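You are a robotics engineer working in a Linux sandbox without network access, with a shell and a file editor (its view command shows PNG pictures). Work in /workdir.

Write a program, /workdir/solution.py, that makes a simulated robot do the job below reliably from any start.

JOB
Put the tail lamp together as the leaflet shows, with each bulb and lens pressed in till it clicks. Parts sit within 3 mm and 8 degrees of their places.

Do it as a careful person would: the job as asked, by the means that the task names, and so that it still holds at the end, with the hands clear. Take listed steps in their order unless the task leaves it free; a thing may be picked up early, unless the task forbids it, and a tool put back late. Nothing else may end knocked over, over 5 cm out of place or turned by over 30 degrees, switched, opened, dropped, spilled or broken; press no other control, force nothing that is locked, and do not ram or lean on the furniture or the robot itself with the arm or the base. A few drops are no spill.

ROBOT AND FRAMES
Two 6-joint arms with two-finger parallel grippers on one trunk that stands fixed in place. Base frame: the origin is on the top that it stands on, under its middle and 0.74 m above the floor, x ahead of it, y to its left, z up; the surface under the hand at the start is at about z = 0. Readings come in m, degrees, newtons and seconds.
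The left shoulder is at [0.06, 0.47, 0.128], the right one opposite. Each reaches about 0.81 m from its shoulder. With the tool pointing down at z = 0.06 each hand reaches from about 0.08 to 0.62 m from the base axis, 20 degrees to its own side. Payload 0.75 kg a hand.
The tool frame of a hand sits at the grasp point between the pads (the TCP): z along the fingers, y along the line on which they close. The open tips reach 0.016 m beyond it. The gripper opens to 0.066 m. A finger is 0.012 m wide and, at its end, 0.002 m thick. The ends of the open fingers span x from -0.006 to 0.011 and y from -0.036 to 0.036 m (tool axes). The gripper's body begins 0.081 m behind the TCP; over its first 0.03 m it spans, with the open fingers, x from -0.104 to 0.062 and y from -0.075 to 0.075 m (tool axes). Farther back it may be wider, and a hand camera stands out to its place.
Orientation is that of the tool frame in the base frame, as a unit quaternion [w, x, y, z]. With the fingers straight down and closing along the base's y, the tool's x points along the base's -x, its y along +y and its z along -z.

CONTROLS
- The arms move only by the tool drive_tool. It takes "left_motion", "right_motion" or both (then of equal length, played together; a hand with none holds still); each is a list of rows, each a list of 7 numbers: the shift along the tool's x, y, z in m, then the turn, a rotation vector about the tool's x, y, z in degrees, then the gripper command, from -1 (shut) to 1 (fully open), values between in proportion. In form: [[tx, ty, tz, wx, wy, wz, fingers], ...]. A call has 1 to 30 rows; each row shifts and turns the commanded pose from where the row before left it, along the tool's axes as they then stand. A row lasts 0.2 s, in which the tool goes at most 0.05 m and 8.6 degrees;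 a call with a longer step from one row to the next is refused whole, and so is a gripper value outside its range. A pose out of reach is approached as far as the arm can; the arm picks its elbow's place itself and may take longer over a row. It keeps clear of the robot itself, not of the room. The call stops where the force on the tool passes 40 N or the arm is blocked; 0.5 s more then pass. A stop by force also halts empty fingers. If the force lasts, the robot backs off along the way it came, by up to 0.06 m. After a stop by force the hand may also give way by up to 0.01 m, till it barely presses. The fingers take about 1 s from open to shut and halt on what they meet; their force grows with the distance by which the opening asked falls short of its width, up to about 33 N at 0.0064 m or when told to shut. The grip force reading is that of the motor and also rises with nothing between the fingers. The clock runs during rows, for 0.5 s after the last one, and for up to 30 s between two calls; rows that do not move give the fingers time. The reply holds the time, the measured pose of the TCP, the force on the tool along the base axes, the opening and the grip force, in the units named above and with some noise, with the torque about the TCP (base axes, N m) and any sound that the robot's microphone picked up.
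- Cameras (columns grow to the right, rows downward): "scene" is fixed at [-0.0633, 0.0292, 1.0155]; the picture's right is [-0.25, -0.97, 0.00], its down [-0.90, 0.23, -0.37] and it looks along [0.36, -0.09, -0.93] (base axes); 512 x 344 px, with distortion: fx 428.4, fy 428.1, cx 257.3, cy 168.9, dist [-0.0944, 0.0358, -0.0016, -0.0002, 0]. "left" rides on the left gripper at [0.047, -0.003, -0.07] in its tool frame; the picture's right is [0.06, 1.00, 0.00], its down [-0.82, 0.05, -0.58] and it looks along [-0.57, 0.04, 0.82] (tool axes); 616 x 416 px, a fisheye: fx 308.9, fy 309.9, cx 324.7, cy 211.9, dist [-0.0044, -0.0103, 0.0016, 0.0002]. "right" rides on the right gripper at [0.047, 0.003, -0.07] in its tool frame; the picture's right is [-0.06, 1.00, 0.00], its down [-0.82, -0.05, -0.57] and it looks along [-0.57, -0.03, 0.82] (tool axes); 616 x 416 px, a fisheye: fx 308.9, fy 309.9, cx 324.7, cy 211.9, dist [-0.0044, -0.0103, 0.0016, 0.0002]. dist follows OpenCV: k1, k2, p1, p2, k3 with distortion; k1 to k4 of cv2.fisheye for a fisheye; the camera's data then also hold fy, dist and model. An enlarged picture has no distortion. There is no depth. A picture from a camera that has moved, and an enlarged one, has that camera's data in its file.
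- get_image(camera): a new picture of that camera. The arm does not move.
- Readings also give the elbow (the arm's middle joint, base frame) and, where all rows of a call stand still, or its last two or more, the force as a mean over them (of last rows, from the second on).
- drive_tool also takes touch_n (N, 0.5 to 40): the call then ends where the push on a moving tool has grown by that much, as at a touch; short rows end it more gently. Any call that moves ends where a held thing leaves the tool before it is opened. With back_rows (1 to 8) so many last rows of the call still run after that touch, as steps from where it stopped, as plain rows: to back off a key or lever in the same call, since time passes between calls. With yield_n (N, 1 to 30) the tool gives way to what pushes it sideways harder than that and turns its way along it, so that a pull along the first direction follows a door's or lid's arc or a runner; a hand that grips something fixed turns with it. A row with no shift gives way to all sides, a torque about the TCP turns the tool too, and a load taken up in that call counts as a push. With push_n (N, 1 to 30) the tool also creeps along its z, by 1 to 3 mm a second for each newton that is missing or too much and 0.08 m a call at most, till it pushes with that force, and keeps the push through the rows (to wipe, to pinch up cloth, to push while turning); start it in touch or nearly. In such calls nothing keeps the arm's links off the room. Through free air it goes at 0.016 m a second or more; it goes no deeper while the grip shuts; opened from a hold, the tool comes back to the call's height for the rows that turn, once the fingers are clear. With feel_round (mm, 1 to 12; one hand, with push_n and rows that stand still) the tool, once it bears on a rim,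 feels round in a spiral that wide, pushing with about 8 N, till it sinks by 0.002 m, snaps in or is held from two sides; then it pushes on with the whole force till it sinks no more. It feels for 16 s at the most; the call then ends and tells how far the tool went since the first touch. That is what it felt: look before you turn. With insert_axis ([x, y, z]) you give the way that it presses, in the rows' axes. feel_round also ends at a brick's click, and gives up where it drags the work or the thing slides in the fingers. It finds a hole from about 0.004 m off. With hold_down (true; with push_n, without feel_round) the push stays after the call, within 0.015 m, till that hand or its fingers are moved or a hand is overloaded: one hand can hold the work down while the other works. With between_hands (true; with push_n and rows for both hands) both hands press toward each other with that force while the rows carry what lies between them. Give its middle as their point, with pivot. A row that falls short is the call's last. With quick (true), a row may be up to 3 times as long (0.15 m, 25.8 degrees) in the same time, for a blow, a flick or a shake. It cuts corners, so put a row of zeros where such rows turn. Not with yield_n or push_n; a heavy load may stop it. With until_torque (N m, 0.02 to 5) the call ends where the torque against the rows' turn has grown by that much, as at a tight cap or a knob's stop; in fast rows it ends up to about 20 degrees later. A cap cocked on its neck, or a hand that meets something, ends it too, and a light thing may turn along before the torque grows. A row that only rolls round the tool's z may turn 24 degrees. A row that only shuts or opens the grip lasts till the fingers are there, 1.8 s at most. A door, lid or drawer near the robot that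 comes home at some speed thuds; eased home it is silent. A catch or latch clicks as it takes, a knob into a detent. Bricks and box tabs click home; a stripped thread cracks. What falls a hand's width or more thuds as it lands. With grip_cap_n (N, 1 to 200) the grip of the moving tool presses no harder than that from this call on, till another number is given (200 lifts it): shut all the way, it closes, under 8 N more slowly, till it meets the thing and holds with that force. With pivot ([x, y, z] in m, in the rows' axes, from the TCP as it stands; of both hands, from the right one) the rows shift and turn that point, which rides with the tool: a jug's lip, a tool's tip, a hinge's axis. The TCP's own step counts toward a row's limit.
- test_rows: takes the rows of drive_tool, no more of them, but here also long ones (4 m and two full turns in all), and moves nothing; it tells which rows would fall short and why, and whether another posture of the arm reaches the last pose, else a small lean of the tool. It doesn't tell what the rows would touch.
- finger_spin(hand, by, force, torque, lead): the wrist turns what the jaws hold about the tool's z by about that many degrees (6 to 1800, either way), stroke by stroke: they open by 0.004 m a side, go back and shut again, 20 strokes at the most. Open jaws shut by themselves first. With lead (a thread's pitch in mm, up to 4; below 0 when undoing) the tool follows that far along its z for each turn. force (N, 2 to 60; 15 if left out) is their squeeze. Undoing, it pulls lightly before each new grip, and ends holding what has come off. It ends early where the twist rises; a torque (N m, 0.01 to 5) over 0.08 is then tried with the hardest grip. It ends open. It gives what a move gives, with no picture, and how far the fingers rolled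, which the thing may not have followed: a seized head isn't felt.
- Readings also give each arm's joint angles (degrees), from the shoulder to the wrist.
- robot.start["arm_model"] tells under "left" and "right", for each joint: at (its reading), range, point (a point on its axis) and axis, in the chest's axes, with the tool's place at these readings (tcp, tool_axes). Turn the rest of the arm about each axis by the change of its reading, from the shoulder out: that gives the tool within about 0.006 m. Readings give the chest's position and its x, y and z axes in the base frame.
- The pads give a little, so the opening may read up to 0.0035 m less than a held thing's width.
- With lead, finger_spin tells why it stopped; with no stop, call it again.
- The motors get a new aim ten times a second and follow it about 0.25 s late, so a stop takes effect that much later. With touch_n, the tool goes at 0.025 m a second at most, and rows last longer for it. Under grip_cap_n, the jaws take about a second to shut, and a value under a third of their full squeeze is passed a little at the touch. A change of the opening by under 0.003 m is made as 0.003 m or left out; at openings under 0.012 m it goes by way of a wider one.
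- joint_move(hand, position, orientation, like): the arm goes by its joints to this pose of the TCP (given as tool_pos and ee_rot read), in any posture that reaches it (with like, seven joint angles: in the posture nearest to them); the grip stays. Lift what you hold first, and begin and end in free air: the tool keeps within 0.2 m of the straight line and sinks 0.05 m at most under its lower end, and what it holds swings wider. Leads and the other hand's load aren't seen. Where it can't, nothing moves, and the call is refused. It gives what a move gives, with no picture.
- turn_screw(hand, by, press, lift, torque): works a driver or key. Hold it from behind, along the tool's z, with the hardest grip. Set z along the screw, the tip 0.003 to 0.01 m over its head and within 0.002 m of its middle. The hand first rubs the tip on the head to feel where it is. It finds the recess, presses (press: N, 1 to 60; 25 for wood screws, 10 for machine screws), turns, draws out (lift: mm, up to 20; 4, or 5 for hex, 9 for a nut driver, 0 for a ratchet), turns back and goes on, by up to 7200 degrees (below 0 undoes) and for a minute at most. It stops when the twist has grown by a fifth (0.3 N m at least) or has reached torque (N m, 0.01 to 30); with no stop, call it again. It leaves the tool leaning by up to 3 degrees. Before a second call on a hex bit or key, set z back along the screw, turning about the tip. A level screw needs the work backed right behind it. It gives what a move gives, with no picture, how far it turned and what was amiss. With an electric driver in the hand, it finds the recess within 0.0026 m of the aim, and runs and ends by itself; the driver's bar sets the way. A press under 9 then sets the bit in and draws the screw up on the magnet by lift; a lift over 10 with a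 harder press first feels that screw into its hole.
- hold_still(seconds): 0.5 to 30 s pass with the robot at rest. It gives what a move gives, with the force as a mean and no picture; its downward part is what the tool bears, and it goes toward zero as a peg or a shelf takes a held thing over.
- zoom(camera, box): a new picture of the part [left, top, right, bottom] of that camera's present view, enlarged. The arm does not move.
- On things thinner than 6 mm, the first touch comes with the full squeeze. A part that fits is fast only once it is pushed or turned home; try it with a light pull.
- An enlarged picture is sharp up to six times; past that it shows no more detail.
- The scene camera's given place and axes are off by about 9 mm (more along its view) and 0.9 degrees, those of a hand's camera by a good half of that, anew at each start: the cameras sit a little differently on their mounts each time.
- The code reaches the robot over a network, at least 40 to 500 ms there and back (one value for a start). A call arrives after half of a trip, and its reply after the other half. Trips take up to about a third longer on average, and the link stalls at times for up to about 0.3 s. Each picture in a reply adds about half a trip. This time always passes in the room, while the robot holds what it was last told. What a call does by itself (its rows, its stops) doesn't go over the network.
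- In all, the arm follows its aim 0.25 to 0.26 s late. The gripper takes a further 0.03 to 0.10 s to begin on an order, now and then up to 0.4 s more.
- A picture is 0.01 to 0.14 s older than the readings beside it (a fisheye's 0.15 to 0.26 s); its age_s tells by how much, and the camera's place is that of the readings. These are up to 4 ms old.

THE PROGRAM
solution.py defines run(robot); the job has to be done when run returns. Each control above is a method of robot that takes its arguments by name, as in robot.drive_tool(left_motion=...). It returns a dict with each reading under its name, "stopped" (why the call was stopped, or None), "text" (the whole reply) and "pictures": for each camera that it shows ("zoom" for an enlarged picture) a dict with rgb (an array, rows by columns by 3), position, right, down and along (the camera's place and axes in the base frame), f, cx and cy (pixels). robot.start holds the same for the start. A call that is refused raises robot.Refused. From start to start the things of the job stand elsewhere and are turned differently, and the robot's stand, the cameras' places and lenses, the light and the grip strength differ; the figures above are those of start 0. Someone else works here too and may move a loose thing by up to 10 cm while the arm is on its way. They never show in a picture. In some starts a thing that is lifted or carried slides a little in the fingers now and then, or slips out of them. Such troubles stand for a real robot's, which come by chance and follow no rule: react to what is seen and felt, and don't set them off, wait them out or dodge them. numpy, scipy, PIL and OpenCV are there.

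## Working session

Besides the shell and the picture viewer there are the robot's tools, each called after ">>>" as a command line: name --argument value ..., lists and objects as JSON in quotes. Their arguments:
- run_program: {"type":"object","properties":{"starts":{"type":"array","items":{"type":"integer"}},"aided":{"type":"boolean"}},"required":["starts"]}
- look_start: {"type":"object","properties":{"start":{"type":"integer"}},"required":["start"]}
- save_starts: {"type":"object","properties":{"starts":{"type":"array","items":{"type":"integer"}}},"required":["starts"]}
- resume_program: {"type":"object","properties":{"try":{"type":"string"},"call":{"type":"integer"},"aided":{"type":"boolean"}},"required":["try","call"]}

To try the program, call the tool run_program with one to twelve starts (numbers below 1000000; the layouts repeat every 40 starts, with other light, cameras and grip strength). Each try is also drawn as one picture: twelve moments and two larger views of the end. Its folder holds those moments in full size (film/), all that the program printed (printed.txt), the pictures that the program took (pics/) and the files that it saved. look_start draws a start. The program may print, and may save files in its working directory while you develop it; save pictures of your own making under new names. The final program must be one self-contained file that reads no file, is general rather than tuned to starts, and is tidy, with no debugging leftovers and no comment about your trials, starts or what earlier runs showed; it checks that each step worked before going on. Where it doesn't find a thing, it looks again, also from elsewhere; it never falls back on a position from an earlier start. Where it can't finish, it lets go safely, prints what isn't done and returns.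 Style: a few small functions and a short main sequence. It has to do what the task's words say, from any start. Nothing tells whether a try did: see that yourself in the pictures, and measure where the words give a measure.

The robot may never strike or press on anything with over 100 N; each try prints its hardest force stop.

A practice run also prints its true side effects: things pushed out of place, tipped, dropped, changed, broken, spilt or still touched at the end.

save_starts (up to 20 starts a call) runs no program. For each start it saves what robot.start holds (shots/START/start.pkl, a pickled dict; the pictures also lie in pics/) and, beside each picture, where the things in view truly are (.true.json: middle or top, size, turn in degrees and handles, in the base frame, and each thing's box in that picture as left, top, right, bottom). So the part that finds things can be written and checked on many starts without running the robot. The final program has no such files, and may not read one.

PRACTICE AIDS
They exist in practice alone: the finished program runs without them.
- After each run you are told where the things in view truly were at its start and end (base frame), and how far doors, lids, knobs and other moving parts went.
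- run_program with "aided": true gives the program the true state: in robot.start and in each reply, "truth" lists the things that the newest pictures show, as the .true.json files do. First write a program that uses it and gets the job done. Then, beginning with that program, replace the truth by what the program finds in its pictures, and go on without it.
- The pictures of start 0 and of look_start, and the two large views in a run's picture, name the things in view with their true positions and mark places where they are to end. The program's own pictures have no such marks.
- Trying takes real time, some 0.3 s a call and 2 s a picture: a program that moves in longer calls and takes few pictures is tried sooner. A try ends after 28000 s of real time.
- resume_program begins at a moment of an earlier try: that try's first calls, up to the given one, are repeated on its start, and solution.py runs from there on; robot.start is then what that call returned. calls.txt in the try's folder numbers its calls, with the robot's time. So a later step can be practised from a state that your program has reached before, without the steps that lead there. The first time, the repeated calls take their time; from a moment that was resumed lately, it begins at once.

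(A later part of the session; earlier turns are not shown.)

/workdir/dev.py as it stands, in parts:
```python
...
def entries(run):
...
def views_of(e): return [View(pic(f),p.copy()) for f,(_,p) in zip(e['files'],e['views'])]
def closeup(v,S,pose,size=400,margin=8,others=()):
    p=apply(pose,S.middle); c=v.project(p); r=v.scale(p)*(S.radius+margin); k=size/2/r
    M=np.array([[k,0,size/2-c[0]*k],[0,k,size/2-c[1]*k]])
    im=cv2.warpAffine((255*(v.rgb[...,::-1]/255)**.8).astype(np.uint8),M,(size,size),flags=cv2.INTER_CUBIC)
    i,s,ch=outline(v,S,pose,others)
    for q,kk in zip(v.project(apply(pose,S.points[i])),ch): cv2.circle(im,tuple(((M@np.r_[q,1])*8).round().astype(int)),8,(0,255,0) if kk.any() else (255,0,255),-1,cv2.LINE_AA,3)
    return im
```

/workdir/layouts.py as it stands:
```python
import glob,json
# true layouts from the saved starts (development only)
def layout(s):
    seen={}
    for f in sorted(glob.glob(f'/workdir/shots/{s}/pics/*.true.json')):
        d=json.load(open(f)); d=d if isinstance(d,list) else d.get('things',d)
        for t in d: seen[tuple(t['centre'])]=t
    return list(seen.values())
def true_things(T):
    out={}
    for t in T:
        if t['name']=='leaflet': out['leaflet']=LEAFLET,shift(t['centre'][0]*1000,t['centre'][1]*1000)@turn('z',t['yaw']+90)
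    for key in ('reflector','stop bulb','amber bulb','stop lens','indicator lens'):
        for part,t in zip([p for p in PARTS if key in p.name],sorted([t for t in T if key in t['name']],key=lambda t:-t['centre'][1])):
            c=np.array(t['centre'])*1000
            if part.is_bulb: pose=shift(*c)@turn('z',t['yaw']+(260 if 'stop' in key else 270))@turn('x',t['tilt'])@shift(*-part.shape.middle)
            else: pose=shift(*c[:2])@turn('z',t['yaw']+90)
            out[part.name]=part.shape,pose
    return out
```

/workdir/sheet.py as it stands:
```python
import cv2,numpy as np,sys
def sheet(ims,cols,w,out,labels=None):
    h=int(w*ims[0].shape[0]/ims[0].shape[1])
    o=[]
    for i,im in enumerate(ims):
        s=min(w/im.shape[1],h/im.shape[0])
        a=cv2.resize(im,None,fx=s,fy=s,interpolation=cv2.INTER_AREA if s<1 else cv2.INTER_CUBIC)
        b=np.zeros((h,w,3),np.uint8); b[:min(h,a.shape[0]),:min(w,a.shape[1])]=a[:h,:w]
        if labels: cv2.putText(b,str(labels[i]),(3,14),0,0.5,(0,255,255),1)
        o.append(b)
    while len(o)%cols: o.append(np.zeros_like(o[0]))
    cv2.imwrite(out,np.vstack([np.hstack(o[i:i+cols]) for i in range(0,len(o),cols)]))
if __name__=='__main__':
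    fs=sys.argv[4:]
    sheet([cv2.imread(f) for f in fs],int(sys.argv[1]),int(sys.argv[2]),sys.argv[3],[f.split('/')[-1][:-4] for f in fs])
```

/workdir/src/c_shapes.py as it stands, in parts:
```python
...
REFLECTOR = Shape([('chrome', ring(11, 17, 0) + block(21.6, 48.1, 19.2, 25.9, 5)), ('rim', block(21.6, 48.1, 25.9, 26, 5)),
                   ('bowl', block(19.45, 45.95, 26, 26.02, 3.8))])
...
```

```bash
cd /workdir && cat src/g_plan.py src/h_work.py src/z_log.py exp.py
```

```text
# ---------------------------------------------------------------- choosing grasps

PAD, BACK = 2.1, 50                                          # the fingertips' middle along the tool's x; the run-up to a grasp
Grip = namedtuple('Grip', 'holds costs width gap')           # tool poses on a part, the width they pinch, the opening before
Carry = namedtuple('Carry', 'cost arm hold grip goal is_seat')


def clears_table(tools, gap):
    return (tools[..., 2, :3] @ hand_shape(gap).corners.T).min(-1) + tools[..., 2, 3] > 1


def pinches(pose, across, width, gap, bites, cost=0, side=0, yaw=0, slide=0):
    """Holds that close along the y of across, at any lean, and that tilt, turn and slide off it by up to so much."""
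    steps = np.linspace(-1, 1, 7)
    askew = np.unique([(side * u, yaw * v, slide * w) for u in steps for v in steps for w in steps[::3] if u * u + v * v <= 1], axis=0)
    side, yaw, slide, lean, flip, bite = np.array([(*a, *b) for a in askew for b in product(range(-65, 66, 5), (0, 180), bites)]).T
    holds = (across @ shift(slide) @ turn('x', side) @ turn('z', yaw) @ turn('y', lean) @ turn('z', flip)
             @ DOWN @ shift(-PAD, 0, bite - TIP))
    usable = clears_table(pose @ holds, gap)
    return Grip(holds[usable], (cost + np.hypot(side, yaw) / 2 + abs(slide) / 8 + 8 * (1 - bite / bites[0]))[usable], width, gap)


def grips(part, pose):
    """The ways to hold a part that lies so: first the plain one, then makeshifts that only serve to shift it."""
    width, bites = part.width, part.bites
    if part.is_bulb:
        up, length = turn('z', heading(pose[2])) @ turn('y', 90), round(2 * part.shape.middle[2])
        yield pinches(pose, shift(z=part.grip) @ up, width, width + 12, bites, side=21)
        yield pinches(pose, shift(z=part.grip) @ up, width, width + 6, bites, 6, side=33, yaw=18)
        yield pinches(pose, shift(z=length / 2) @ up @ turn('z', 90), length, length + 10, bites, 10, side=9, yaw=12)
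        return
    across = shift(z=part.grip) @ turn('z', 90)
    yield pinches(pose, across, width, min(WIDEST, width + 14), bites)
    if part.shape is INDICATOR_LENS:
        yield pinches(pose, shift(z=part.grip), width - 2, WIDEST, bites, 2, side=18, yaw=18)
    yield pinches(pose, across, width, WIDEST, bites, 2, side=15, yaw=18, slide=part.shape.corners[:, 1].max() - 18)
    if part.shape is REFLECTOR:
        yield from (pinches(pose, shift(0, y, 24.5), 2, 14, (2,), 10, yaw=9, slide=8) for y in (-47, 47))


def strain(arm, tools, gap):
    """How awkward it is to come to, and to lift from, each of these tool poses; infinite where that cannot be done."""
    q = arm.ik(np.stack([tools @ shift(z=-BACK), tools, shift(z=BACK) @ tools])) - arm.zero
    spare = np.minimum(q - LOW, HIGH - q).min(0)
    cost = 10 * (np.maximum(0, 1 - spare / (4, 10, 15, 20, 25, 25)) ** 2).sum(-1) + 20 * (1 + tools[..., 2, 2])
    return np.where((spare > 0.6).all(-1) & (np.ptp(q, axis=0) < 60).all(-1) & clears_table(tools, gap), cost, np.inf)


def crowding(bench, arm, part, tool, gap):
    """What it costs that other things lie near the hand on its way to and from a tool pose."""
    path = arm.ik(np.array([tool @ shift(z=-BACK), tool @ shift(z=-BACK / 3), tool, shift(z=BACK / 2) @ tool]))
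    obstacles = [(ROOM, np.eye(4)), *bench.bodies(part.name)]
    room = clearance([body for q in path for body in arm.bodies(q, gap)], obstacles, 6)
    return 6 - room if room > 0.9 else np.inf


def effort(bench, part, poses, grip):
    """The cost, for each arm, of each hold on the part in these poses; only the 300 likeliest are tried."""
    tools = poses[..., None, :, :] @ grip.holds
    rough = np.array([strain(arm, tools, grip.gap) for arm in bench.arms])
    costs = np.full(rough.shape, np.inf)
    for index in zip(*np.unravel_index(np.argsort(rough + grip.costs, None)[:min(300, np.isfinite(rough).sum())], rough.shape)):
        costs[index] = rough[index] + crowding(bench, bench.arms[index[0]], part, tools[index[1:]], grip.gap)
    return costs


def least(costs):
    return np.unravel_index(costs.argmin(), costs.shape)


def best_holds(grip, costs, count):
    best = np.argsort(costs.min(0))[:min(count, max(1, np.isfinite(costs).any(0).sum()))]
    return grip._replace(holds=grip.holds[best], costs=grip.costs[best]), costs[:, best]


def free_spots(bench, part):
    """Places on the table with room for a part, the nearest to the housing first."""
    disc = Shape([('free', block(part.shape.radius, part.shape.radius, 0, 20, 0.6 * part.shape.radius))], 8)
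    spots = [shift(x, y) for x in range(110, 480, 35) for y in range(-385, 386, 35)]
    spots = [spot for spot in spots if clearance([(disc, spot)], bench.bodies(part.name)) > 22]
    return np.array(sorted(spots, key=lambda spot: norm((spot - bench.housing)[:2, 3] * (1, 0.5)))[:50])


def relays(bench, part, grip, costs):
    """Carries to a free spot, each with the cost of getting the part from there to its seat added."""
    spots, seats = free_spots(bench, part), bench.seats(part, part.rest)
    for change in (0, -20, 20, -40, 40) if part.is_bulb else (0,):
        resting = part.resting(90 - heading(bench.pose(part)[2]) + change)
        poses = (spots[:, None] @ turn('z', range(0, 360, 24)) @ resting).reshape(-1, 4, 4)
        goals = shift(z=0.5 + abs(change) / 10) @ poses
        onward = next(grips(part, resting))
        onward, onward_costs = best_holds(onward, onward.costs + effort(bench, part, seats, onward).min(1), 30)
        there = costs[:, None] + np.array([strain(arm, goals[:, None] @ grip.holds, grip.gap) for arm in bench.arms])
        away = onward_costs[:, None] + np.array([strain(arm, poses[:, None] @ onward.holds, onward.gap) for arm in bench.arms])
        hopeless = 200 + norm((poses - seats[0])[:, :2, 3], axis=1)
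        for n in np.argsort(there.min((0, 2)) + np.minimum(away.min((0, 2)), hopeless))[:25]:
            (a, g), (b, h) = least(there[:, n]), least(away[:, n])
            rest = min(hopeless[n], away[b, n, h] + crowding(bench, bench.arms[b], part, poses[n] @ onward.holds[h], onward.gap))
            cost = there[a, n, g] + crowding(bench, bench.arms[a], part, goals[n] @ grip.holds[g], grip.gap) + rest
            yield Carry(cost + abs(change) / 5, bench.arms[a], grip.holds[g], grip, goals[n], False)


def plan(bench, part, patience):
    """The best carry for a part: straight to its seat if that costs less than patience, else maybe to a free spot."""
    pose, seats, ways = bench.pose(part), bench.seats(part, part.rest), grips(part, bench.pose(part))
    grip = next(ways)
    costs = grip.costs + effort(bench, part, pose, grip)
    direct = costs[:, None] + effort(bench, part, seats, grip._replace(costs=costs.min(0)))
    hand, way, hold = least(direct)
    carries = [Carry(direct.min(), bench.arms[hand], grip.holds[hold], grip, seats[way], True)]
    if direct.min() > patience:
        makeshifts = [(other, other.costs + effort(bench, part, pose, other)) for other in (ways if costs.min() > 20 else ())]
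        carries += relays(bench, part, *best_holds(*min([(grip, costs), *makeshifts], key=lambda pair: pair[1].min(initial=np.inf)), 60))
    carry = min(carries, key=lambda c: c.cost)
    if np.isinf(carry.cost):
        raise Trouble('found no way to take hold of the ' + part.name)
    return carry


# ---------------------------------------------------------------- handling the parts

Load = namedtuple('Load', 'part pose width')                 # what a hand holds, its pose on the tool, and the width pinched


def check_hold(arm):
    if not -5 < arm.gap - arm.load.width < 6:
        raise Trouble('the fingers do not hold the ' + arm.load.part.name)


def take(bench, part, carry, views):
    """Looks at the part once more from close by, grasps it and lifts it."""
    arm, before = carry.arm, bench.pose(part)
    bench.park(bench.other(arm))
    arm.grip(carry.grip.gap)
    bench.travel(arm, arm.ik(before @ carry.hold @ shift(z=-BACK)))
    view = bench.look(arm, bench.middle(part), part.shape.radius + 20)
    slack = np.array([3, 3, 1.5, 4, 4, 3] if part.is_bulb else [3, 3, 1, 0.5, 0.5, 2])
    alone = fit([view], part.shape, before, slack, bench.bodies(part.name))
    found = fit([view, *views], part.shape, alone.pose, slack, bench.bodies(part.name), play=1)
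    log('pregrasp', part.name, alone.quality, found.quality, untwist(inv(before) @ found.pose), views=[view], pose=found.pose)
    if alone.quality < 0.35:
        raise Trouble(f'the {part.name} is not where it was')
    bench.put(part, found.pose)
    tool = shift(*apply(found.pose, (0, 0, part.grip)) - apply(before, (0, 0, part.grip))) @ before @ carry.hold
    arm.settle(tool @ shift(z=-carry.grip.width / 4 - 14), 1.5)
    arm.settle(tool)
    arm.grip(0, grip_cap_n=part.squeeze)
    pose = inv(arm.tool) @ found.pose
    off_centre = (inv(found.pose) @ arm.tool)[:3, 1] @ (inv(found.pose) @ arm.tool - carry.hold)[:3, 3]
    arm.load = Load(part, shift(y=off_centre) @ pose, carry.grip.width)
    log('gripped', part.name, arm.gap, arm.reply[arm.name + '_finger_force'], untwist(inv(tool) @ arm.tool))
    check_hold(arm)
    arm.glide(shift(z=BACK) @ arm.tool)
    check_hold(arm)


def measure(bench, arm, lookers):
    """Finds anew how the part sits in the hand, as the cameras of these arms see it."""
    part, pose = arm.load.part, bench.pose(arm.load.part)
    views = [trued(bench, bench.look(looker, apply(pose, (0, 0, 5)), part.shape.radius + 50)) for looker in lookers]
    slack = np.array([3, 3, 3, 6, 6, 8] if part.is_bulb else [3, 3, 3, 3, 3, 3])
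    found = fit(views, part.shape, bench.pose(part), slack, bench.bodies(part.name), (5, 3, 2, 1.2, 0.8, 0.5), play=0.3)
    log('measured', part.name, found.quality, untwist(inv(pose) @ found.pose), untwist(inv(bench.housing) @ found.pose), views=views, pose=found.pose)
    arm.load = arm.load._replace(pose=inv(arm.tool) @ found.pose)
    return found


def watch(bench, arm):
    """Brings the other hand's camera to see the held part's foot from the side."""
    part, watcher = arm.load.part, bench.other(arm)
    foot = apply(bench.pose(part), (0, 0, 2))
    own = unit(foot - (arm.tool @ arm.mount)[:3, 3])
    try:
        bench.vantage(watcher, foot, 140 if part.is_bulb else 180,
                      lambda way, q: abs(angle(way, (0, 0, -1)) - 55) + abs(angle(way, own) - 90) / 2, 8 if part.is_bulb else 60)
    except Trouble:
        return [arm]
    return [arm, watcher]


def let_go(bench, arm, gap):
    part = arm.load.part
    bench.put(part, bench.pose(part))
    arm.grip(gap)
    arm.load = None
    arm.glide(arm.tool @ shift(z=-BACK))


def set_down(bench, carry):
    arm = carry.arm
    tool = carry.goal @ carry.hold
    bench.travel(arm, arm.ik(shift(z=BACK) @ tool))
    check_hold(arm)
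    arm.settle(shift(z=6) @ tool, 2)
    arm.settle(tool)
    let_go(bench, arm, carry.grip.gap)


def line_up(bench, part, carry):
    """Brings the held part just over its place, and corrects its pose by what the cameras see."""
    arm = carry.arm
    over = shift(z=part.entry - part.rest + 4) @ carry.goal
    bench.travel(arm, arm.ik(shift(z=30) @ over @ carry.hold))
    check_hold(arm)
    arm.glide(shift(z=10) @ over @ carry.hold)
    lookers = watch(bench, arm)
    for attempt in range(4):
        miss = untwist(inv(over) @ measure(bench, arm, lookers).pose)
        if attempt and norm(miss[:2]) < 0.8 and norm(miss[3:]) < (5 if part.is_bulb else 1.5):
            return lookers
        arm.settle(over @ inv(arm.load.pose), 0.5)
    return lookers


import pickle
np.set_printoptions(precision=1,suppress=True,linewidth=200)
LOG=[];BENCH=[];CLOCK=[None];TEXT=open('log.txt','w');PK=open('log.pkl','wb')
def log(*a,view=None,views=None,show=False,**k):
    t=CLOCK[0].time if CLOCK[0] else 0
    line=f'{CLOCK[0].calls if CLOCK[0] else 0} {t:.0f}s '+' '.join(str(round(x,2)) if isinstance(x,float) else str(x) for x in a)
    TEXT.write(line+'\n'); TEXT.flush()
    if show: print(line)
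    LOG.append(dict(tag=a,line=line,views=[(v.call,v.pose.copy()) for v in (views or ([view] if view else []))],arms=[(a.q,a.gap) for a in BENCH[0].arms] if BENCH else None,things={n:b[1] for n,b in BENCH[0].bodies_by_name().items()} if BENCH else None,true=CLOCK[0].truth if CLOCK[0] else None,**k))
    pickle.dump(LOG[-1],PK); PK.flush()
class Spy:
    def __init__(s,robot): s.r=robot; s.start=robot.start; s.Refused=robot.Refused; s.calls=0; s.time=0; s.truth={}; CLOCK[0]=s; s.see(robot.start)
    def see(s,r):
        s.time=r.get('time_s',s.time)
        if r.get('truth'): s.truth=r['truth']
    def __getattr__(s,n):
        def f(**k):
            r=getattr(s.r,n)(**k); s.calls+=1; s.see(r)
            for p in r.get('pictures',{}).values(): p['call']=s.calls
            x=[l for l in r['text'].split('\n') if not l.startswith(('left_','right_','chest','time_s','right joints','left joints'))]
            if x and n not in('zoom','get_image','test_rows'): log('told',n,x)
            return r
        return f
_init=View.__init__
def _vinit(self,picture,pose,arms=()): _init(self,picture,pose,arms); self.call=picture.get('call',0)
View.__init__=_vinit
_binit=Bench.__init__
def _bi(self,robot): _binit(self,robot); BENCH[:]=[self]
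Bench.__init__=_bi

exec(open('/workdir/layouts.py').read())
def force(arm): return np.array(arm.reply[arm.name+'_force'])
def tr(robot,part,bench):
    T=robot.truth; T=T if isinstance(T,list) else T['things']; key=part.name.replace('left ','').replace('right ','')
    c=[t for t in T if key in t['name']]
    if not c: return None
    t=min(c,key=lambda t:norm(np.array(t['centre'])*1000-bench.middle(part))); return [round(x*1000,1) for x in t['centre']],t['yaw'],t['tilt'],t['foot_top_z']
def prepare(robot):
    bench=Bench(robot); truth=robot.start.get('truth'); log('truth',data=truth)
    for arm in bench.arms:
        arm.anchor(); arm.follow([np.r_[arm.q[0],PARK[1:5],arm.q[5]],PARK]); calibrate_mount(bench,arm)
    for x,y in product((100,400),(-340,0,340)): log('tile',x,y,view=bench.look(None,np.array((x,y,0)),230))
    v=bench.look(None,np.array((280,0,0)),300); f=find_fixture(v,HOUSING,shift(280,0),150,range(-21,22,3),LEVEL,2); log('scene housing',f.quality,untwist(f.pose),view=v,pose=f.pose)
    bench.things=true_things(truth if isinstance(truth,list) else truth['things']); bench.things['housing']=HOUSING,levelled(f.pose)
    calibrate(bench); bench.things['rack']=RACK,bench.housing@shift(-91,246)
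    return bench
def press_test(robot,bench,part):
    top=shift(z=part.shape.corners[:,2].max()); seat=bench.seats(part,part.rest)[0]
    tools=seat@top@turn('z',range(0,360,15))@DOWN@shift(-PAD,0,-TIP)
    c=np.array([strain(a,tools,10) for a in bench.arms]); a,k=least(c); arm=bench.arms[a]; tool=tools[k]
    bench.park(bench.other(arm)); arm.grip(7 if part.is_bulb else 30,grip_cap_n=200); bench.travel(arm,arm.ik(shift(z=30)@tool))
    v=trued(bench,bench.look(arm,bench.middle(part),part.shape.radius+50)); tool=arm.tool@arm.mount@inv(v.pose)@tool
    log('before press',tr(robot,part,bench),view=v)
    arm.settle(shift(z=8)@tool,.5); arm.settle(shift(z=1)@tool,.5)
    for F in (0,4,8,12,16,20,24,28,32):
        try: told=arm.follow([arm.ik(shift(z=-3)@tool)],F)
        except Trouble as e: log('stop',e); break
        log('press',F,force(arm),untwist(inv(tool)@arm.tool)[:3],aim=arm.aim,read=arm.read,reply={k:v for k,v in arm.reply.items() if k!='pictures'})
        if 'click' in told: break
    if arm.adrift: arm.anchor()
    arm.glide(shift(z=50)@arm.tool); bench.put(part,bench.seats(part,part.seat)[0]); v=bench.look(arm,bench.middle(part),part.shape.radius+50); log('after press',tr(robot,part,bench),view=v); arm.grip(WIDEST)
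def run(robot):
    robot=Spy(robot); bench=prepare(robot)
    for part in PARTS:
      try:
        for k in range(3):
            bench.arms[0].grip(66); bench.arms[1].grip(66)
            views=examine(bench,part); log('true',tr(robot,part,bench)); carry=plan(bench,part,30+30*k)
            log('plan',part.name,carry.arm.name,carry.is_seat,carry.cost,round(angle((bench.pose(part)@carry.hold)[:3,2],(0,0,-1))),round(angle((carry.goal@carry.hold)[:3,2],(0,0,-1))),carry.goal[:3,3])
            take(bench,part,carry,views)
            if carry.is_seat: break
            set_down(bench,carry)
        arm=carry.arm; lookers=line_up(bench,part,carry); log('true',tr(robot,part,bench))
        tool=carry.goal@inv(arm.load.pose)
        for dz,F in ((3,0),(0,0),(-2,0),(-2,3)):
            arm.follow(arm.line(arm.tool,shift(z=dz)@tool,3),F); log('lower',dz,F,force(arm),(arm.tool-tool)[:3,3])
        measure(bench,arm,lookers); log('true',tr(robot,part,bench))
        let_go(bench,arm,carry.grip.gap)
        v=bench.look(lookers[-1],bench.middle(part),part.shape.radius+30); log('released',tr(robot,part,bench),view=v)
        if part.name!='reflector': press_test(robot,bench,part)
      except Trouble as e:
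        log('TROUBLE',part.name,e,show=True); return
    for arm in bench.arms: bench.park(arm)
```

```bash
cd /workdir && cut -c1-260 runs/014_start29/log.txt | grep -v ' tile \| calibrated \| housing ' | head -150
```

```text
0 0s truth
3 4s mount left 0.97 [-1.  -2.2  3.6 -0.   0.1 -0.1]
6 8s mount right 0.81 [-2.7 -0.  -2.   0.1 -0.4  0. ]
41 86s spot reflector [(0.92, 8), (0.69, 143), (0.57, 117)]
42 86s examined reflector 0.98 [308.1 288.3  13.8] [-0.  0.  1.]
42 86s true ([301.0, 288.0, 13.0], -161.0, 0, [0.0, 0.026])
42 86s plan reflector left True 1.55 0 0 [270.1 -20.   20.9]
45 90s pregrasp reflector 0.99 0.99 [-0.3  0.1  0.1 -0.1 -0.   0.2]
51 98s gripped reflector 42.4 18.9 [-0.4 -0.3  0.6  0.   0.1  0.2]
55 106s trued 0.84 [-0.2  0.1  0.7  0.3  0.  -0. ]
55 106s measured reflector 0.92 [ 0.   1.4 -0.7 -0.3 -0.2  0.1] [-0.3  2.3 45.2 -0.5 -0.3  0.2]
60 112s trued 0.85 [-0.2 -0.1  0.8  0.2 -0.1 -0. ]
60 112s measured reflector 0.83 [-0.6  0.9  0.6  0.1  0.2 -0.1] [ 0.3  1.  35.6 -0.1  0.1 -0.1]
65 117s trued 0.82 [-0.4  0.3  0.5  0.2 -0.1  0. ]
65 117s measured reflector 0.85 [-0.6  0.9  0.5 -0.1 -0.1 -0.1] [ 0.2  0.5 36.3 -0.  -0.2 -0. ]
65 117s true ([265.0, -20.0, 49.0], 90.0, 0, [0.036, 0.062])
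66 119s lower 3 0 [ 2.8 -7.3  1.7] [ 0.4 -0.7  2.5]
67 120s lower 0 0 [-3.1  6.8 -1.3] [ 0.6 -0.3 -0.5]
68 122s lower -2 0 [-1.5  3.9  1.5] [ 0.6 -0.3 -0.5]
69 123s lower -2 3 [-3.6  7.4  2.4] [ 0.6 -0.3 -0.6]
70 123s trued 0.78 [-0.5 -0.1  0.3  0.1 -0.1 -0. ]
70 123s measured reflector 0.93 [-1.   0.9  0.4  0.1 -0.   0. ] [-0.2  0.5 20.7 -0.1 -0.2 -0.3]
70 123s true ([265.0, -19.0, 33.0], 90.0, 0, [0.02, 0.046])
73 127s released ([265.0, -19.0, 33.0], 90.0, 0, [0.02, 0.046])
77 131s spot stop bulb [(0.85, 6), (0.69, 18), (0.3, 64)]
80 137s examined stop bulb 0.85 [104.9 292.7  13.6] [-0.  1. -0.]
80 137s true ([98.0, 292.0, 13.0], -162.0, 90, [0.0, 0.026])
80 137s plan stop bulb left True 22.75 25 65 [270.1 -20.   25. ]
83 144s pregrasp stop bulb 0.87 0.9 [ 0.5  0.3  0.7  0.1 -0.1  0.3]
92 156s gripped stop bulb 24.7 19.1 [-1.5  1.1  0.1 -0.1 -0.2  0.2]
98 182s trued 0.39 [ 0.1  0.1 -0.7  0.1 -0.  -0. ]
99 182s trued 0.68 [ 0.6  0.5  0.7 -0.1 -0.1 -0.1]
99 182s measured stop bulb 0.7 [-0.6  0.3  0.1 -0.3 -0.3 -5.1] [ 1.4  1.6 45.   0.2 -0.5 -4.7]
104 188s trued 0.61 [-0.9 -0.1  0.5  0.1  0.2  0.1]
105 188s trued 0.65 [ 0.5  0.3  0.8 -0.1 -0.1 -0.1]
105 188s measured stop bulb 0.77 [ 0.3  1.9 -1.5  0.1 -0.5  1.2] [ 0.6  2.5 33.9  0.2 -0.9  0.9]
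110 193s trued 0.6 [-1.1  0.3  0.1  0.2  0.   0.2]
111 193s trued 0.67 [ 0.5  0.3  0.7 -0.1 -0.2 -0.1]
111 193s measured stop bulb 0.8 [-0.5  1.4  0.2  0.3 -0.1  0. ] [ 0.3  1.1 36.5  0.3 -0.3  0. ]
116 199s trued 0.39 [ 0.3 -0.1 -0.5 -0.1 -0.1 -0.2]
117 199s trued 0.63 [ 0.6  0.4  0.7 -0.  -0.1 -0. ]
117 199s measured stop bulb 0.7 [-2.4  0.7  0.4 -0.1 -0.1  0.3] [-2.2  0.9 36.5 -0.  -0.5  0.1]
120 203s true ([265.0, -18.0, 56.0], 88.0, 1, [0.033, 0.08])
121 205s lower 3 0 [-1.4 -0.9  1.5] [ 0.1 -1.   5.5]
122 206s lower 0 0 [ 0.4 -2.3 -2.3] [-0.5 -1.8  4.1]
123 208s lower -2 0 [-1.5 -1.6 -1.6] [-0.4 -1.3  0.5]
124 209s lower -2 3 [-0.7 -1.3  0.8] [-0.8 -1.2 -0.8]
125 209s trued 0.72 [-0.8  0.4  0.2  0.2 -0.   0. ]
126 209s trued 0.65 [ 0.4  0.3  0.7 -0.1 -0.1 -0.2]
126 209s measured stop bulb 0.78 [ 0.2  0.6 -1.  -1.8  0.  -0.5] [-0.2 -0.5 23.1 -1.6 -0.7 -1.1]
126 209s true ([265.0, -20.0, 45.0], 88.0, 1, [0.022, 0.069])
129 213s released ([265.0, -20.0, 44.0], 90.0, 0, [0.021, 0.067])
133 225s trued 0.74 [-0.2 -0.   0.6  0.   0.   0. ]
133 225s before press ([265.0, -20.0, 44.0], 90.0, 0, [0.021, 0.067])
142 237s press 0 [ 2.4 -5.1  1.5] [-1.  -0.7  2.8]
143 238s press 4 [-0.7  0.3  2.9] [-0.1  0.7  4.1]
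144 239s press 8 [ 0.2 -1.1  7.4] [-0.2  0.4  4.5]
145 240s press 12 [ 0.8 -3.  11.7] [0.2 0.  4.5]
146 242s press 16 [ 3.5 -8.9 15.5] [-0.2 -0.2  4.8]
147 243s told drive_tool ['heard: snap']
147 243s press 20 [ 2.2 -4.5 18.7] [-0.1  0.4  5.5]
148 244s press 24 [ 3.7 -6.4 21.2] [-0.1  0.4  5.5]
149 245s press 28 [-2.3  4.9 22.4] [-0.1  0.5  5.5]
150 246s press 32 [ 2.  -3.6 29.2] [-0.1  0.5  5.5]
152 249s after press ([265.0, -20.0, 43.0], 90.0, 0, [0.02, 0.066])
157 255s spot left amber bulb [(0.91, 7), (0.69, 18), (0.34, 121)]
160 260s examined left amber bulb 0.92 [ 63.3 222.9   8.5] [0. 1. 0.]
160 260s true ([57.0, 222.0, 8.0], 168.0, 90, [0.0, 0.015])
160 260s plan left amber bulb left True 17.09 35 55 [271.1  68.1  25. ]
163 269s pregrasp left amber bulb 0.95 0.94 [ 0.3 -0.5  0.3 -0.3  0.1 -0.5]
172 281s gripped left amber bulb 14.0 16.9 [-0.5  0.8  0.4  0.2 -0.1 -0. ]
177 293s trued 0.44 [-1.2 -0.4  0.6 -0.1 -0.1  0. ]
178 293s trued 0.82 [ 1.   0.4  0.5 -0.1 -0.1  0. ]
178 293s measured left amber bulb 0.85 [ 0.9  1.9 -0.6  1.3  0.4 -3.2] [ 0.7 90.9 45.1  1.   0.1 -4.1]
183 299s trued 0.4 [-1.3  1.   1.6 -0.3  0.  -0.1]
184 299s trued 0.84 [ 0.9  0.3  0.5 -0.1 -0.1  0.1]
184 299s measured left amber bulb 0.78 [-1.1  0.6 -0.2 -0.3  0.1 -0.1] [-1.5 89.9 34.3 -0.1 -0.1 -0.2]
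188 303s trued 0.48 [-1.2 -0.5  0.6 -0.  -0.2  0. ]
189 303s trued 0.82 [ 0.9  0.3  0.6 -0.1 -0.1  0.1]
189 303s measured left amber bulb 0.81 [-0.7  1.4  0.2 -0.5 -0.2  0.4] [-0.6 89.6 35.5 -0.4 -0.1  0.1]
192 306s trued 0.36 [-1.5  0.8  0.8 -0.3 -0.  -0.3]
193 306s trued 0.82 [ 0.9  0.3  0.2 -0.1 -0.1  0.1]
193 306s measured left amber bulb 0.82 [-1.1  1.   0.   1.  -0.6 -0.2] [-1.  89.1 35.1  1.  -0.8 -0.4]
196 311s true ([265.0, 70.0, 54.0], 90.0, 2, [0.035, 0.073])
197 312s lower 3 0 [-1.4  1.2  0.5] [-0.5 -0.6  5.1]
198 314s lower 0 0 [-0.2 -2.  -2.2] [ 0.  -1.3  2.7]
199 315s lower -2 0 [-1.  -0.5 -0.8] [-0.2 -1.5  0.8]
200 316s lower -2 3 [ 0.5 -6.9  1.9] [-0.1 -1.   0. ]
201 316s trued 0.47 [-0.9 -0.2  0.7 -0.  -0.3  0.1]
202 316s trued 0.85 [ 0.9  0.1  0.3 -0.1 -0.1  0.1]
202 316s measured left amber bulb 0.79 [-0.8  1.6 -0.6 -1.5  0.5  0.4] [-0.5 88.6 24.4 -1.6 -0.2 -0.3]
202 316s true ([265.0, 69.0, 43.0], 89.0, 3, [0.024, 0.062])
205 320s released ([265.0, 68.0, 40.0], 90.0, 0, [0.021, 0.059])
209 330s trued 0.84 [-0.1 -0.5  0.4 -0.   0.  -0.1]
209 330s before press ([265.0, 68.0, 40.0], 90.0, 0, [0.021, 0.059])
218 342s press 0 [ 1.7 -3.8  2.3] [-0.5 -0.2  1.9]
219 343s press 4 [-0.6  2.6  1.6] [0.1 1.2 4.5]
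220 344s press 8 [ 1.7 -3.1  6.2] [-0.   1.1  4.7]
221 345s press 12 [ 3.  -7.7 12. ] [-0.1  0.   4.9]
222 347s press 16 [ 1.3 -3.  14.4] [0.2 0.5 4.9]
223 348s told drive_tool ['heard: snap']
223 348s press 20 [ 2.6 -5.6 17.3] [0.2 0.1 6. ]
224 349s press 24 [ 1.9 -3.4 20.4] [0.3 0.1 6.1]
225 351s press 28 [ 0.2 -1.  22.8] [-0.2  0.2  5.9]
226 352s press 32 [ 1.8 -3.1 27.2] [-0.3  0.3  6.1]
227 354s told drive_tool ['stopped in row 4 (left hand): the held thing left the tool; the commanded pose is now the measured one']
227 354s TROUBLE left amber bulb stopped in row 4 (left hand): the held thing left the tool; the commanded pose is now the measured one
```

```bash
cd /workdir && cut -c1-260 runs/014_start6/log.txt | grep -v ' tile \| calibrated \| housing ' | head -150; cat dev.py; ls runs/014_start6
```

```text
0 0s truth
3 4s mount left 0.9 [4.5 1.1 2.1 0.  0.1 0. ]
6 9s mount right 0.98 [-0.8 -0.9 -2.2 -0.  -0.4  0. ]
41 95s spot reflector [(0.93, 7), (0.7, 104), (0.7, 97)]
42 95s examined reflector 0.63 [401.1  -8.   13. ] [ 0. -0.  1.]
42 95s true ([404.0, -13.0, 13.0], 151.0, 0, [0.0, 0.026])
42 95s plan reflector right True 1.56 0 0 [312.5  32.3  20.9]
45 100s pregrasp reflector 0.67 0.64 [-0.4  0.  -0.1  0.  -0.  -0. ]
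54 114s gripped reflector 42.5 18.8 [ 0.4  0.3  5.4 -0.3  0.  -0.1]
58 120s trued 0.81 [-0.4 -0.8 -0.   0.1  0.1  0.2]
58 120s measured reflector 0.52 [ 0.6 -2.9 -3.4 -0.5  0.3  1. ] [-2.  -3.3 38.8 -1.2  0.3  1. ]
63 127s trued 0.81 [-0.6 -1.   0.  -0.   0.1  0.2]
63 127s measured reflector 0.53 [-0.  -1.8  0.8 -1.1  0.4  0.5] [-1.5 -1.8 36.8 -1.3  0.5  0.5]
68 133s trued 0.83 [-0.5 -1.1  0.2 -0.1  0.1  0.2]
68 133s measured reflector 0.51 [ 0.2 -2.1 -1.7 -0.8  0.4 -0.6] [ 0.2 -1.4 33.3 -0.7  0.4 -0.8]
73 139s trued 0.81 [-0.7 -1.   0.1 -0.   0.1  0.1]
73 139s measured reflector 0.71 [ 0.3 -1.1 -1.6  1.9 -0.6 -1. ] [ 0.4 -0.6 33.8  1.9 -0.5 -1. ]
77 145s true ([315.0, 31.0, 48.0], 90.0, 1, [0.034, 0.061])
78 147s lower 3 0 [3.  3.4 7.5] [ 0.8  2.  10.8]
79 149s lower 0 0 [ 5.9  9.2 10.6] [0.7 3.2 9.7]
80 151s lower -2 0 [ 6.1 11.6 12. ] [0.6 3.4 9.6]
81 153s lower -2 3 [ -8.1 -11.9   6.3] [0.4 3.7 9.3]
82 153s trued 0.8 [-0.7 -1.   0.2  0.   0.1  0.1]
82 153s measured reflector 0.67 [-0.1 -3.2  1.2 -3.1 -0.3  0. ] [ 0.6  1.1 31.3 -2.  -0.8 -0. ]
82 153s true ([316.0, 34.0, 43.0], 90.0, 4, [0.027, 0.059])
85 158s released ([315.0, 36.0, 39.0], 90.0, 18, [0.012, 0.067])
90 168s spot stop bulb [(0.92, 5), (0.6, 8), (0.3, 50)]
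93 173s examined stop bulb 0.85 [147.4 168.6  13.5] [ 0.  1. -0.]
93 173s true ([150.0, 165.0, 13.0], 176.0, 90, [0.0, 0.026])
93 173s plan stop bulb left False 275.84 0 0 [237.8  32.6  13.5]
96 185s pregrasp stop bulb 0.92 0.89 [ 0.   0.1  0.1  0.  -0.  -0.1]
101 193s gripped stop bulb 24.8 19.3 [ 0.1  0.4 -0.   0.1  0.  -0.1]
117 221s spot stop bulb [(0.9, 4), (0.65, 12), (0.48, 155)]
120 227s examined stop bulb 0.85 [215.8  39.9  13.2] [ 0.2  1.  -0. ]
120 227s true ([219.0, 37.0, 13.0], 83.0, 90, [-0.002, 0.028])
120 227s plan stop bulb right False 276.03 0 0 [237.8  32.6  13.5]
124 246s pregrasp stop bulb 0.92 0.84 [ 3.1  0.3 -1.4 -0.1  0.  -0.3]
129 254s gripped stop bulb 24.5 18.7 [-0.3  0.2 -0.1 -0.2  0.  -0. ]
145 283s spot stop bulb [(0.77, 3), (0.59, 12), (0.5, 158)]
148 288s examined stop bulb 0.83 [213.4  32.5  13.3] [ 0.2 -1.   0. ]
148 288s true ([216.0, 29.0, 13.0], -97.0, 90, [-0.002, 0.028])
148 288s plan stop bulb right False 275.91 0 0 [237.8  32.6  13.5]
152 305s pregrasp stop bulb 0.88 0.87 [-2.1 -1.1 -0.6  0.1 -0.1  0. ]
158 315s gripped stop bulb 24.5 19.2 [-0.6  1.   0.6 -0.1 -0.1 -0.1]
import glob,json,pickle,os,sys,time
import numpy as np,cv2
from sheet import sheet
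def load(*parts):
    ns={}
    for p in parts:
        f=glob.glob(f'/workdir/src/{p}*.py')[0]; exec(compile(open(f).read(),f,'exec'),ns)
    return ns
globals().update(NS:=load(*os.environ.get('PARTS','a b').split()))
np.set_printoptions(precision=2,suppress=True,linewidth=170)
def pic(path):
    p=json.load(open(path[:-4]+'.json')); p['rgb']=cv2.imread(path)[...,2::-1].copy(); return p
def draw(view,shape,pose,others=(),img=None,scale=1,col=(0,255,0),gamma=.75):
    if img is None: img=cv2.resize((255*(view.rgb[...,::-1]/255)**gamma).astype(np.uint8),None,fx=scale,fy=scale,interpolation=cv2.INTER_CUBIC)
    i,s,c=outline(view,shape,pose,others)
    for p,k in zip(view.project(apply(pose,shape.points[i])),c): cv2.circle(img,tuple((((p+.5)*scale-.5)*8).round().astype(int)),8,col if k.any() else (255,0,255),-1,cv2.LINE_AA,3)
    return img
def bundle(fn,P,free,groups,rounds,spacing=3,prior=3.):
    """groups: dicts(views=[..], args=[..] per view, pose, prior, slack, others); one pose for each group"""
    for reach in rounds:
        cacheS={}
        def S(arg):
            if arg not in cacheS:
                M=Shape(fn(P,*arg),spacing); V=lambda p:np.vstack([c for _,c in fn(p,*arg)]).astype(float)
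                smp=lambda c:c[M.ends[:,0]]*(1-M.shares)+c[M.ends[:,1]]*M.shares
                cacheS[arg]=M,[(smp(V({**P,k:P[k]+.01}))-M.points)/.01 for k in free]
            return cacheS[arg]
        A=np.eye(len(free))/prior**2;b=np.zeros(len(free));qs=[];rs=[];back=[]
        for g in groups:
            args=g.get('args',[()]*len(g['views'])); sl=np.array(g['slack'],float); g.setdefault('v',np.zeros(6)); v=g['v']
            ax=g.get('axes',g['prior']); mv=lambda v:ax@twist(v*sl)@inv(ax)@g['prior']
            oth=g.get('others',[()]*len(args))
            ms=[match(w,S(a)[0],mv(v),o,reach) for w,a,o in zip(g['views'],args,oth)]
            res=lambda T,k=None:np.concatenate([((w.project(apply(T,S(a)[0].points[m.index]+(0 if k is None else S(a)[1][k][m.index]*.01)))-m.goal)*m.normal).sum(1) for w,a,m in zip(g['views'],args,ms)])
            wt=np.concatenate([m.weight*min(1,60/(1+len(m.index))) for m in ms])
            for _ in range(3):
                r=res(mv(v)); J=np.array([res(mv(v+e))-r for e in np.eye(6)*1e-5]).T*1e5; k=wt/(1+(r/(.4*reach))**2)**2/(.4*reach)**2
                H=J.T@(J*k[:,None])+np.eye(6); v-=np.linalg.solve(H,J.T@(k*r)+v)
            r=res(mv(v)); g['pose']=mv(v); g['q']=np.mean((abs(r)<.4*reach)&(wt>0)); qs.append(g['q']); rs.append(np.median(abs(r[wt>0])))
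            if not free: continue
            K=np.array([res(mv(v),i)-r for i in range(len(free))]).T/.01; Hk=J.T@(K*k[:,None])
            A+=K.T@(K*k[:,None])-Hk.T@np.linalg.solve(H,Hk); b+=K.T@(k*r)-Hk.T@np.linalg.solve(H,J.T@(k*r)+v); back.append((v,np.linalg.solve(H,Hk)))
        dx=-np.linalg.solve(A,b) if free else []
        for v,B in back: v-=B@dx
        for k,x in zip(free,dx): P[k]=round(float(P[k]+x),3)
    print(reach,'q',round(np.mean(qs),3),'res',round(np.median(rs),3),' '.join(f'{k}={P[k]:.2f}({s:.2f})' for k,s in zip(free,np.sqrt(np.diag(np.linalg.inv(A))))),flush=True)
    return P
def entries(run):
    run=run if run.startswith('/') else '/workdir/runs/'+run
    calls=[int(l.split()[0]) for l in open(run+'/calls.txt') if l.split()[-1]=='zoom']
    files=dict(zip(calls,sorted(glob.glob(run+'/pics/*_zoom.png'))))
    f=open(run+'/log.pkl','rb'); L=[]
    try:
        while 1: L.append(pickle.load(f))
    except EOFError: pass
    if isinstance(L[0],list): L=L[0]
    for e in L: e['files']=[files.get(c) for c,_ in e['views']]
    return L
def views_of(e): return [View(pic(f),p.copy()) for f,(_,p) in zip(e['files'],e['views'])]
def closeup(v,S,pose,size=400,margin=8,others=()):
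    p=apply(pose,S.middle); c=v.project(p); r=v.scale(p)*(S.radius+margin); k=size/2/r
    M=np.array([[k,0,size/2-c[0]*k],[0,k,size/2-c[1]*k]])
    im=cv2.warpAffine((255*(v.rgb[...,::-1]/255)**.8).astype(np.uint8),M,(size,size),flags=cv2.INTER_CUBIC)
    i,s,ch=outline(v,S,pose,others)
    for q,kk in zip(v.project(apply(pose,S.points[i])),ch): cv2.circle(im,tuple(((M@np.r_[q,1])*8).round().astype(int)),8,(0,255,0) if kk.any() else (255,0,255),-1,cv2.LINE_AA,3)
    return im
calls.txt
film
film.png
log.pkl
log.txt
pics
printed.txt
solution.py
```

View /workdir/runs/014_start6/film.png

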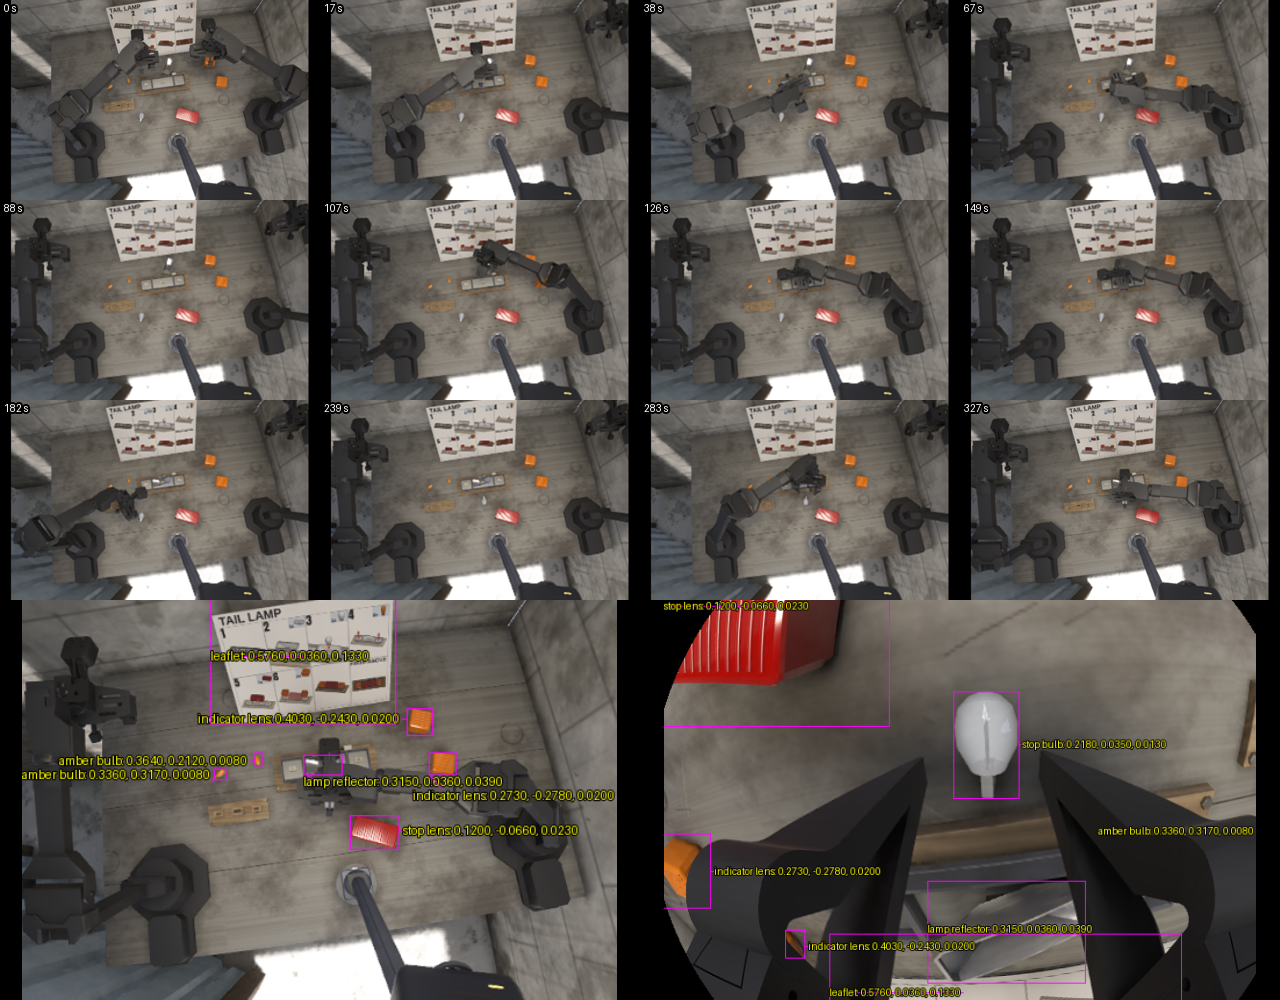

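```bash
cd /workdir && sed -n 40,90p runs/014_start6/calls.txt | cut -c1-200; cat > t20.py <<'E'
import os; os.environ['PARTS']='a b c d e f g'
from dev import *
L=entries('014_start6')
ims=[]
for e in L:
    if e['tag'][0] in('examined','pregrasp','measured') and e['tag'][1]=='reflector':
        for v in views_of(e): ims.append(closeup(v,REFLECTOR,e['pose'],480))
im=np.vstack([np.hstack((ims+[ims[0]*0]*4)[i:i+4]) for i in range(0,len(ims),4)])
cv2.imwrite('v/a.png',im)
E
python3 t20.py
```

```text
40 95.2 s drive_tool
41 95.6 s zoom
42 96.3 s zoom
43 98.3 s drive_tool
44 100.0 s drive_tool
45 100.3 s zoom
46 102.5 s drive_tool
47 103.8 s drive_tool
48 105.2 s drive_tool
49 106.5 s drive_tool
50 108.1 s drive_tool
51 109.4 s drive_tool
52 110.8 s drive_tool
53 112.1 s drive_tool
54 113.7 s drive_tool
55 116.1 s drive_tool
56 118.8 s drive_tool
57 120.4 s drive_tool
58 121.3 s zoom
59 123.0 s drive_tool
60 124.4 s drive_tool
61 125.7 s drive_tool
62 127.2 s drive_tool
63 127.4 s zoom
64 129.1 s drive_tool
65 130.4 s drive_tool
66 131.8 s drive_tool
67 133.2 s drive_tool
68 133.4 s zoom
69 135.1 s drive_tool
70 136.5 s drive_tool
71 137.8 s drive_tool
72 139.2 s drive_tool
73 139.4 s zoom
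74 141.1 s drive_tool
75 142.5 s drive_tool
76 143.8 s drive_tool
77 145.2 s drive_tool
78 147.1 s drive_tool
79 149.1 s drive_tool
80 151.2 s drive_tool
81 153.3 s drive_tool
82 153.6 s zoom
83 155.7 s drive_tool
84 158.0 s drive_tool
85 158.3 s zoom
86 159.3 s drive_tool
87 160.5 s drive_tool
88 164.9 s drive_tool
89 168.2 s drive_tool
90 168.5 s zoom
```

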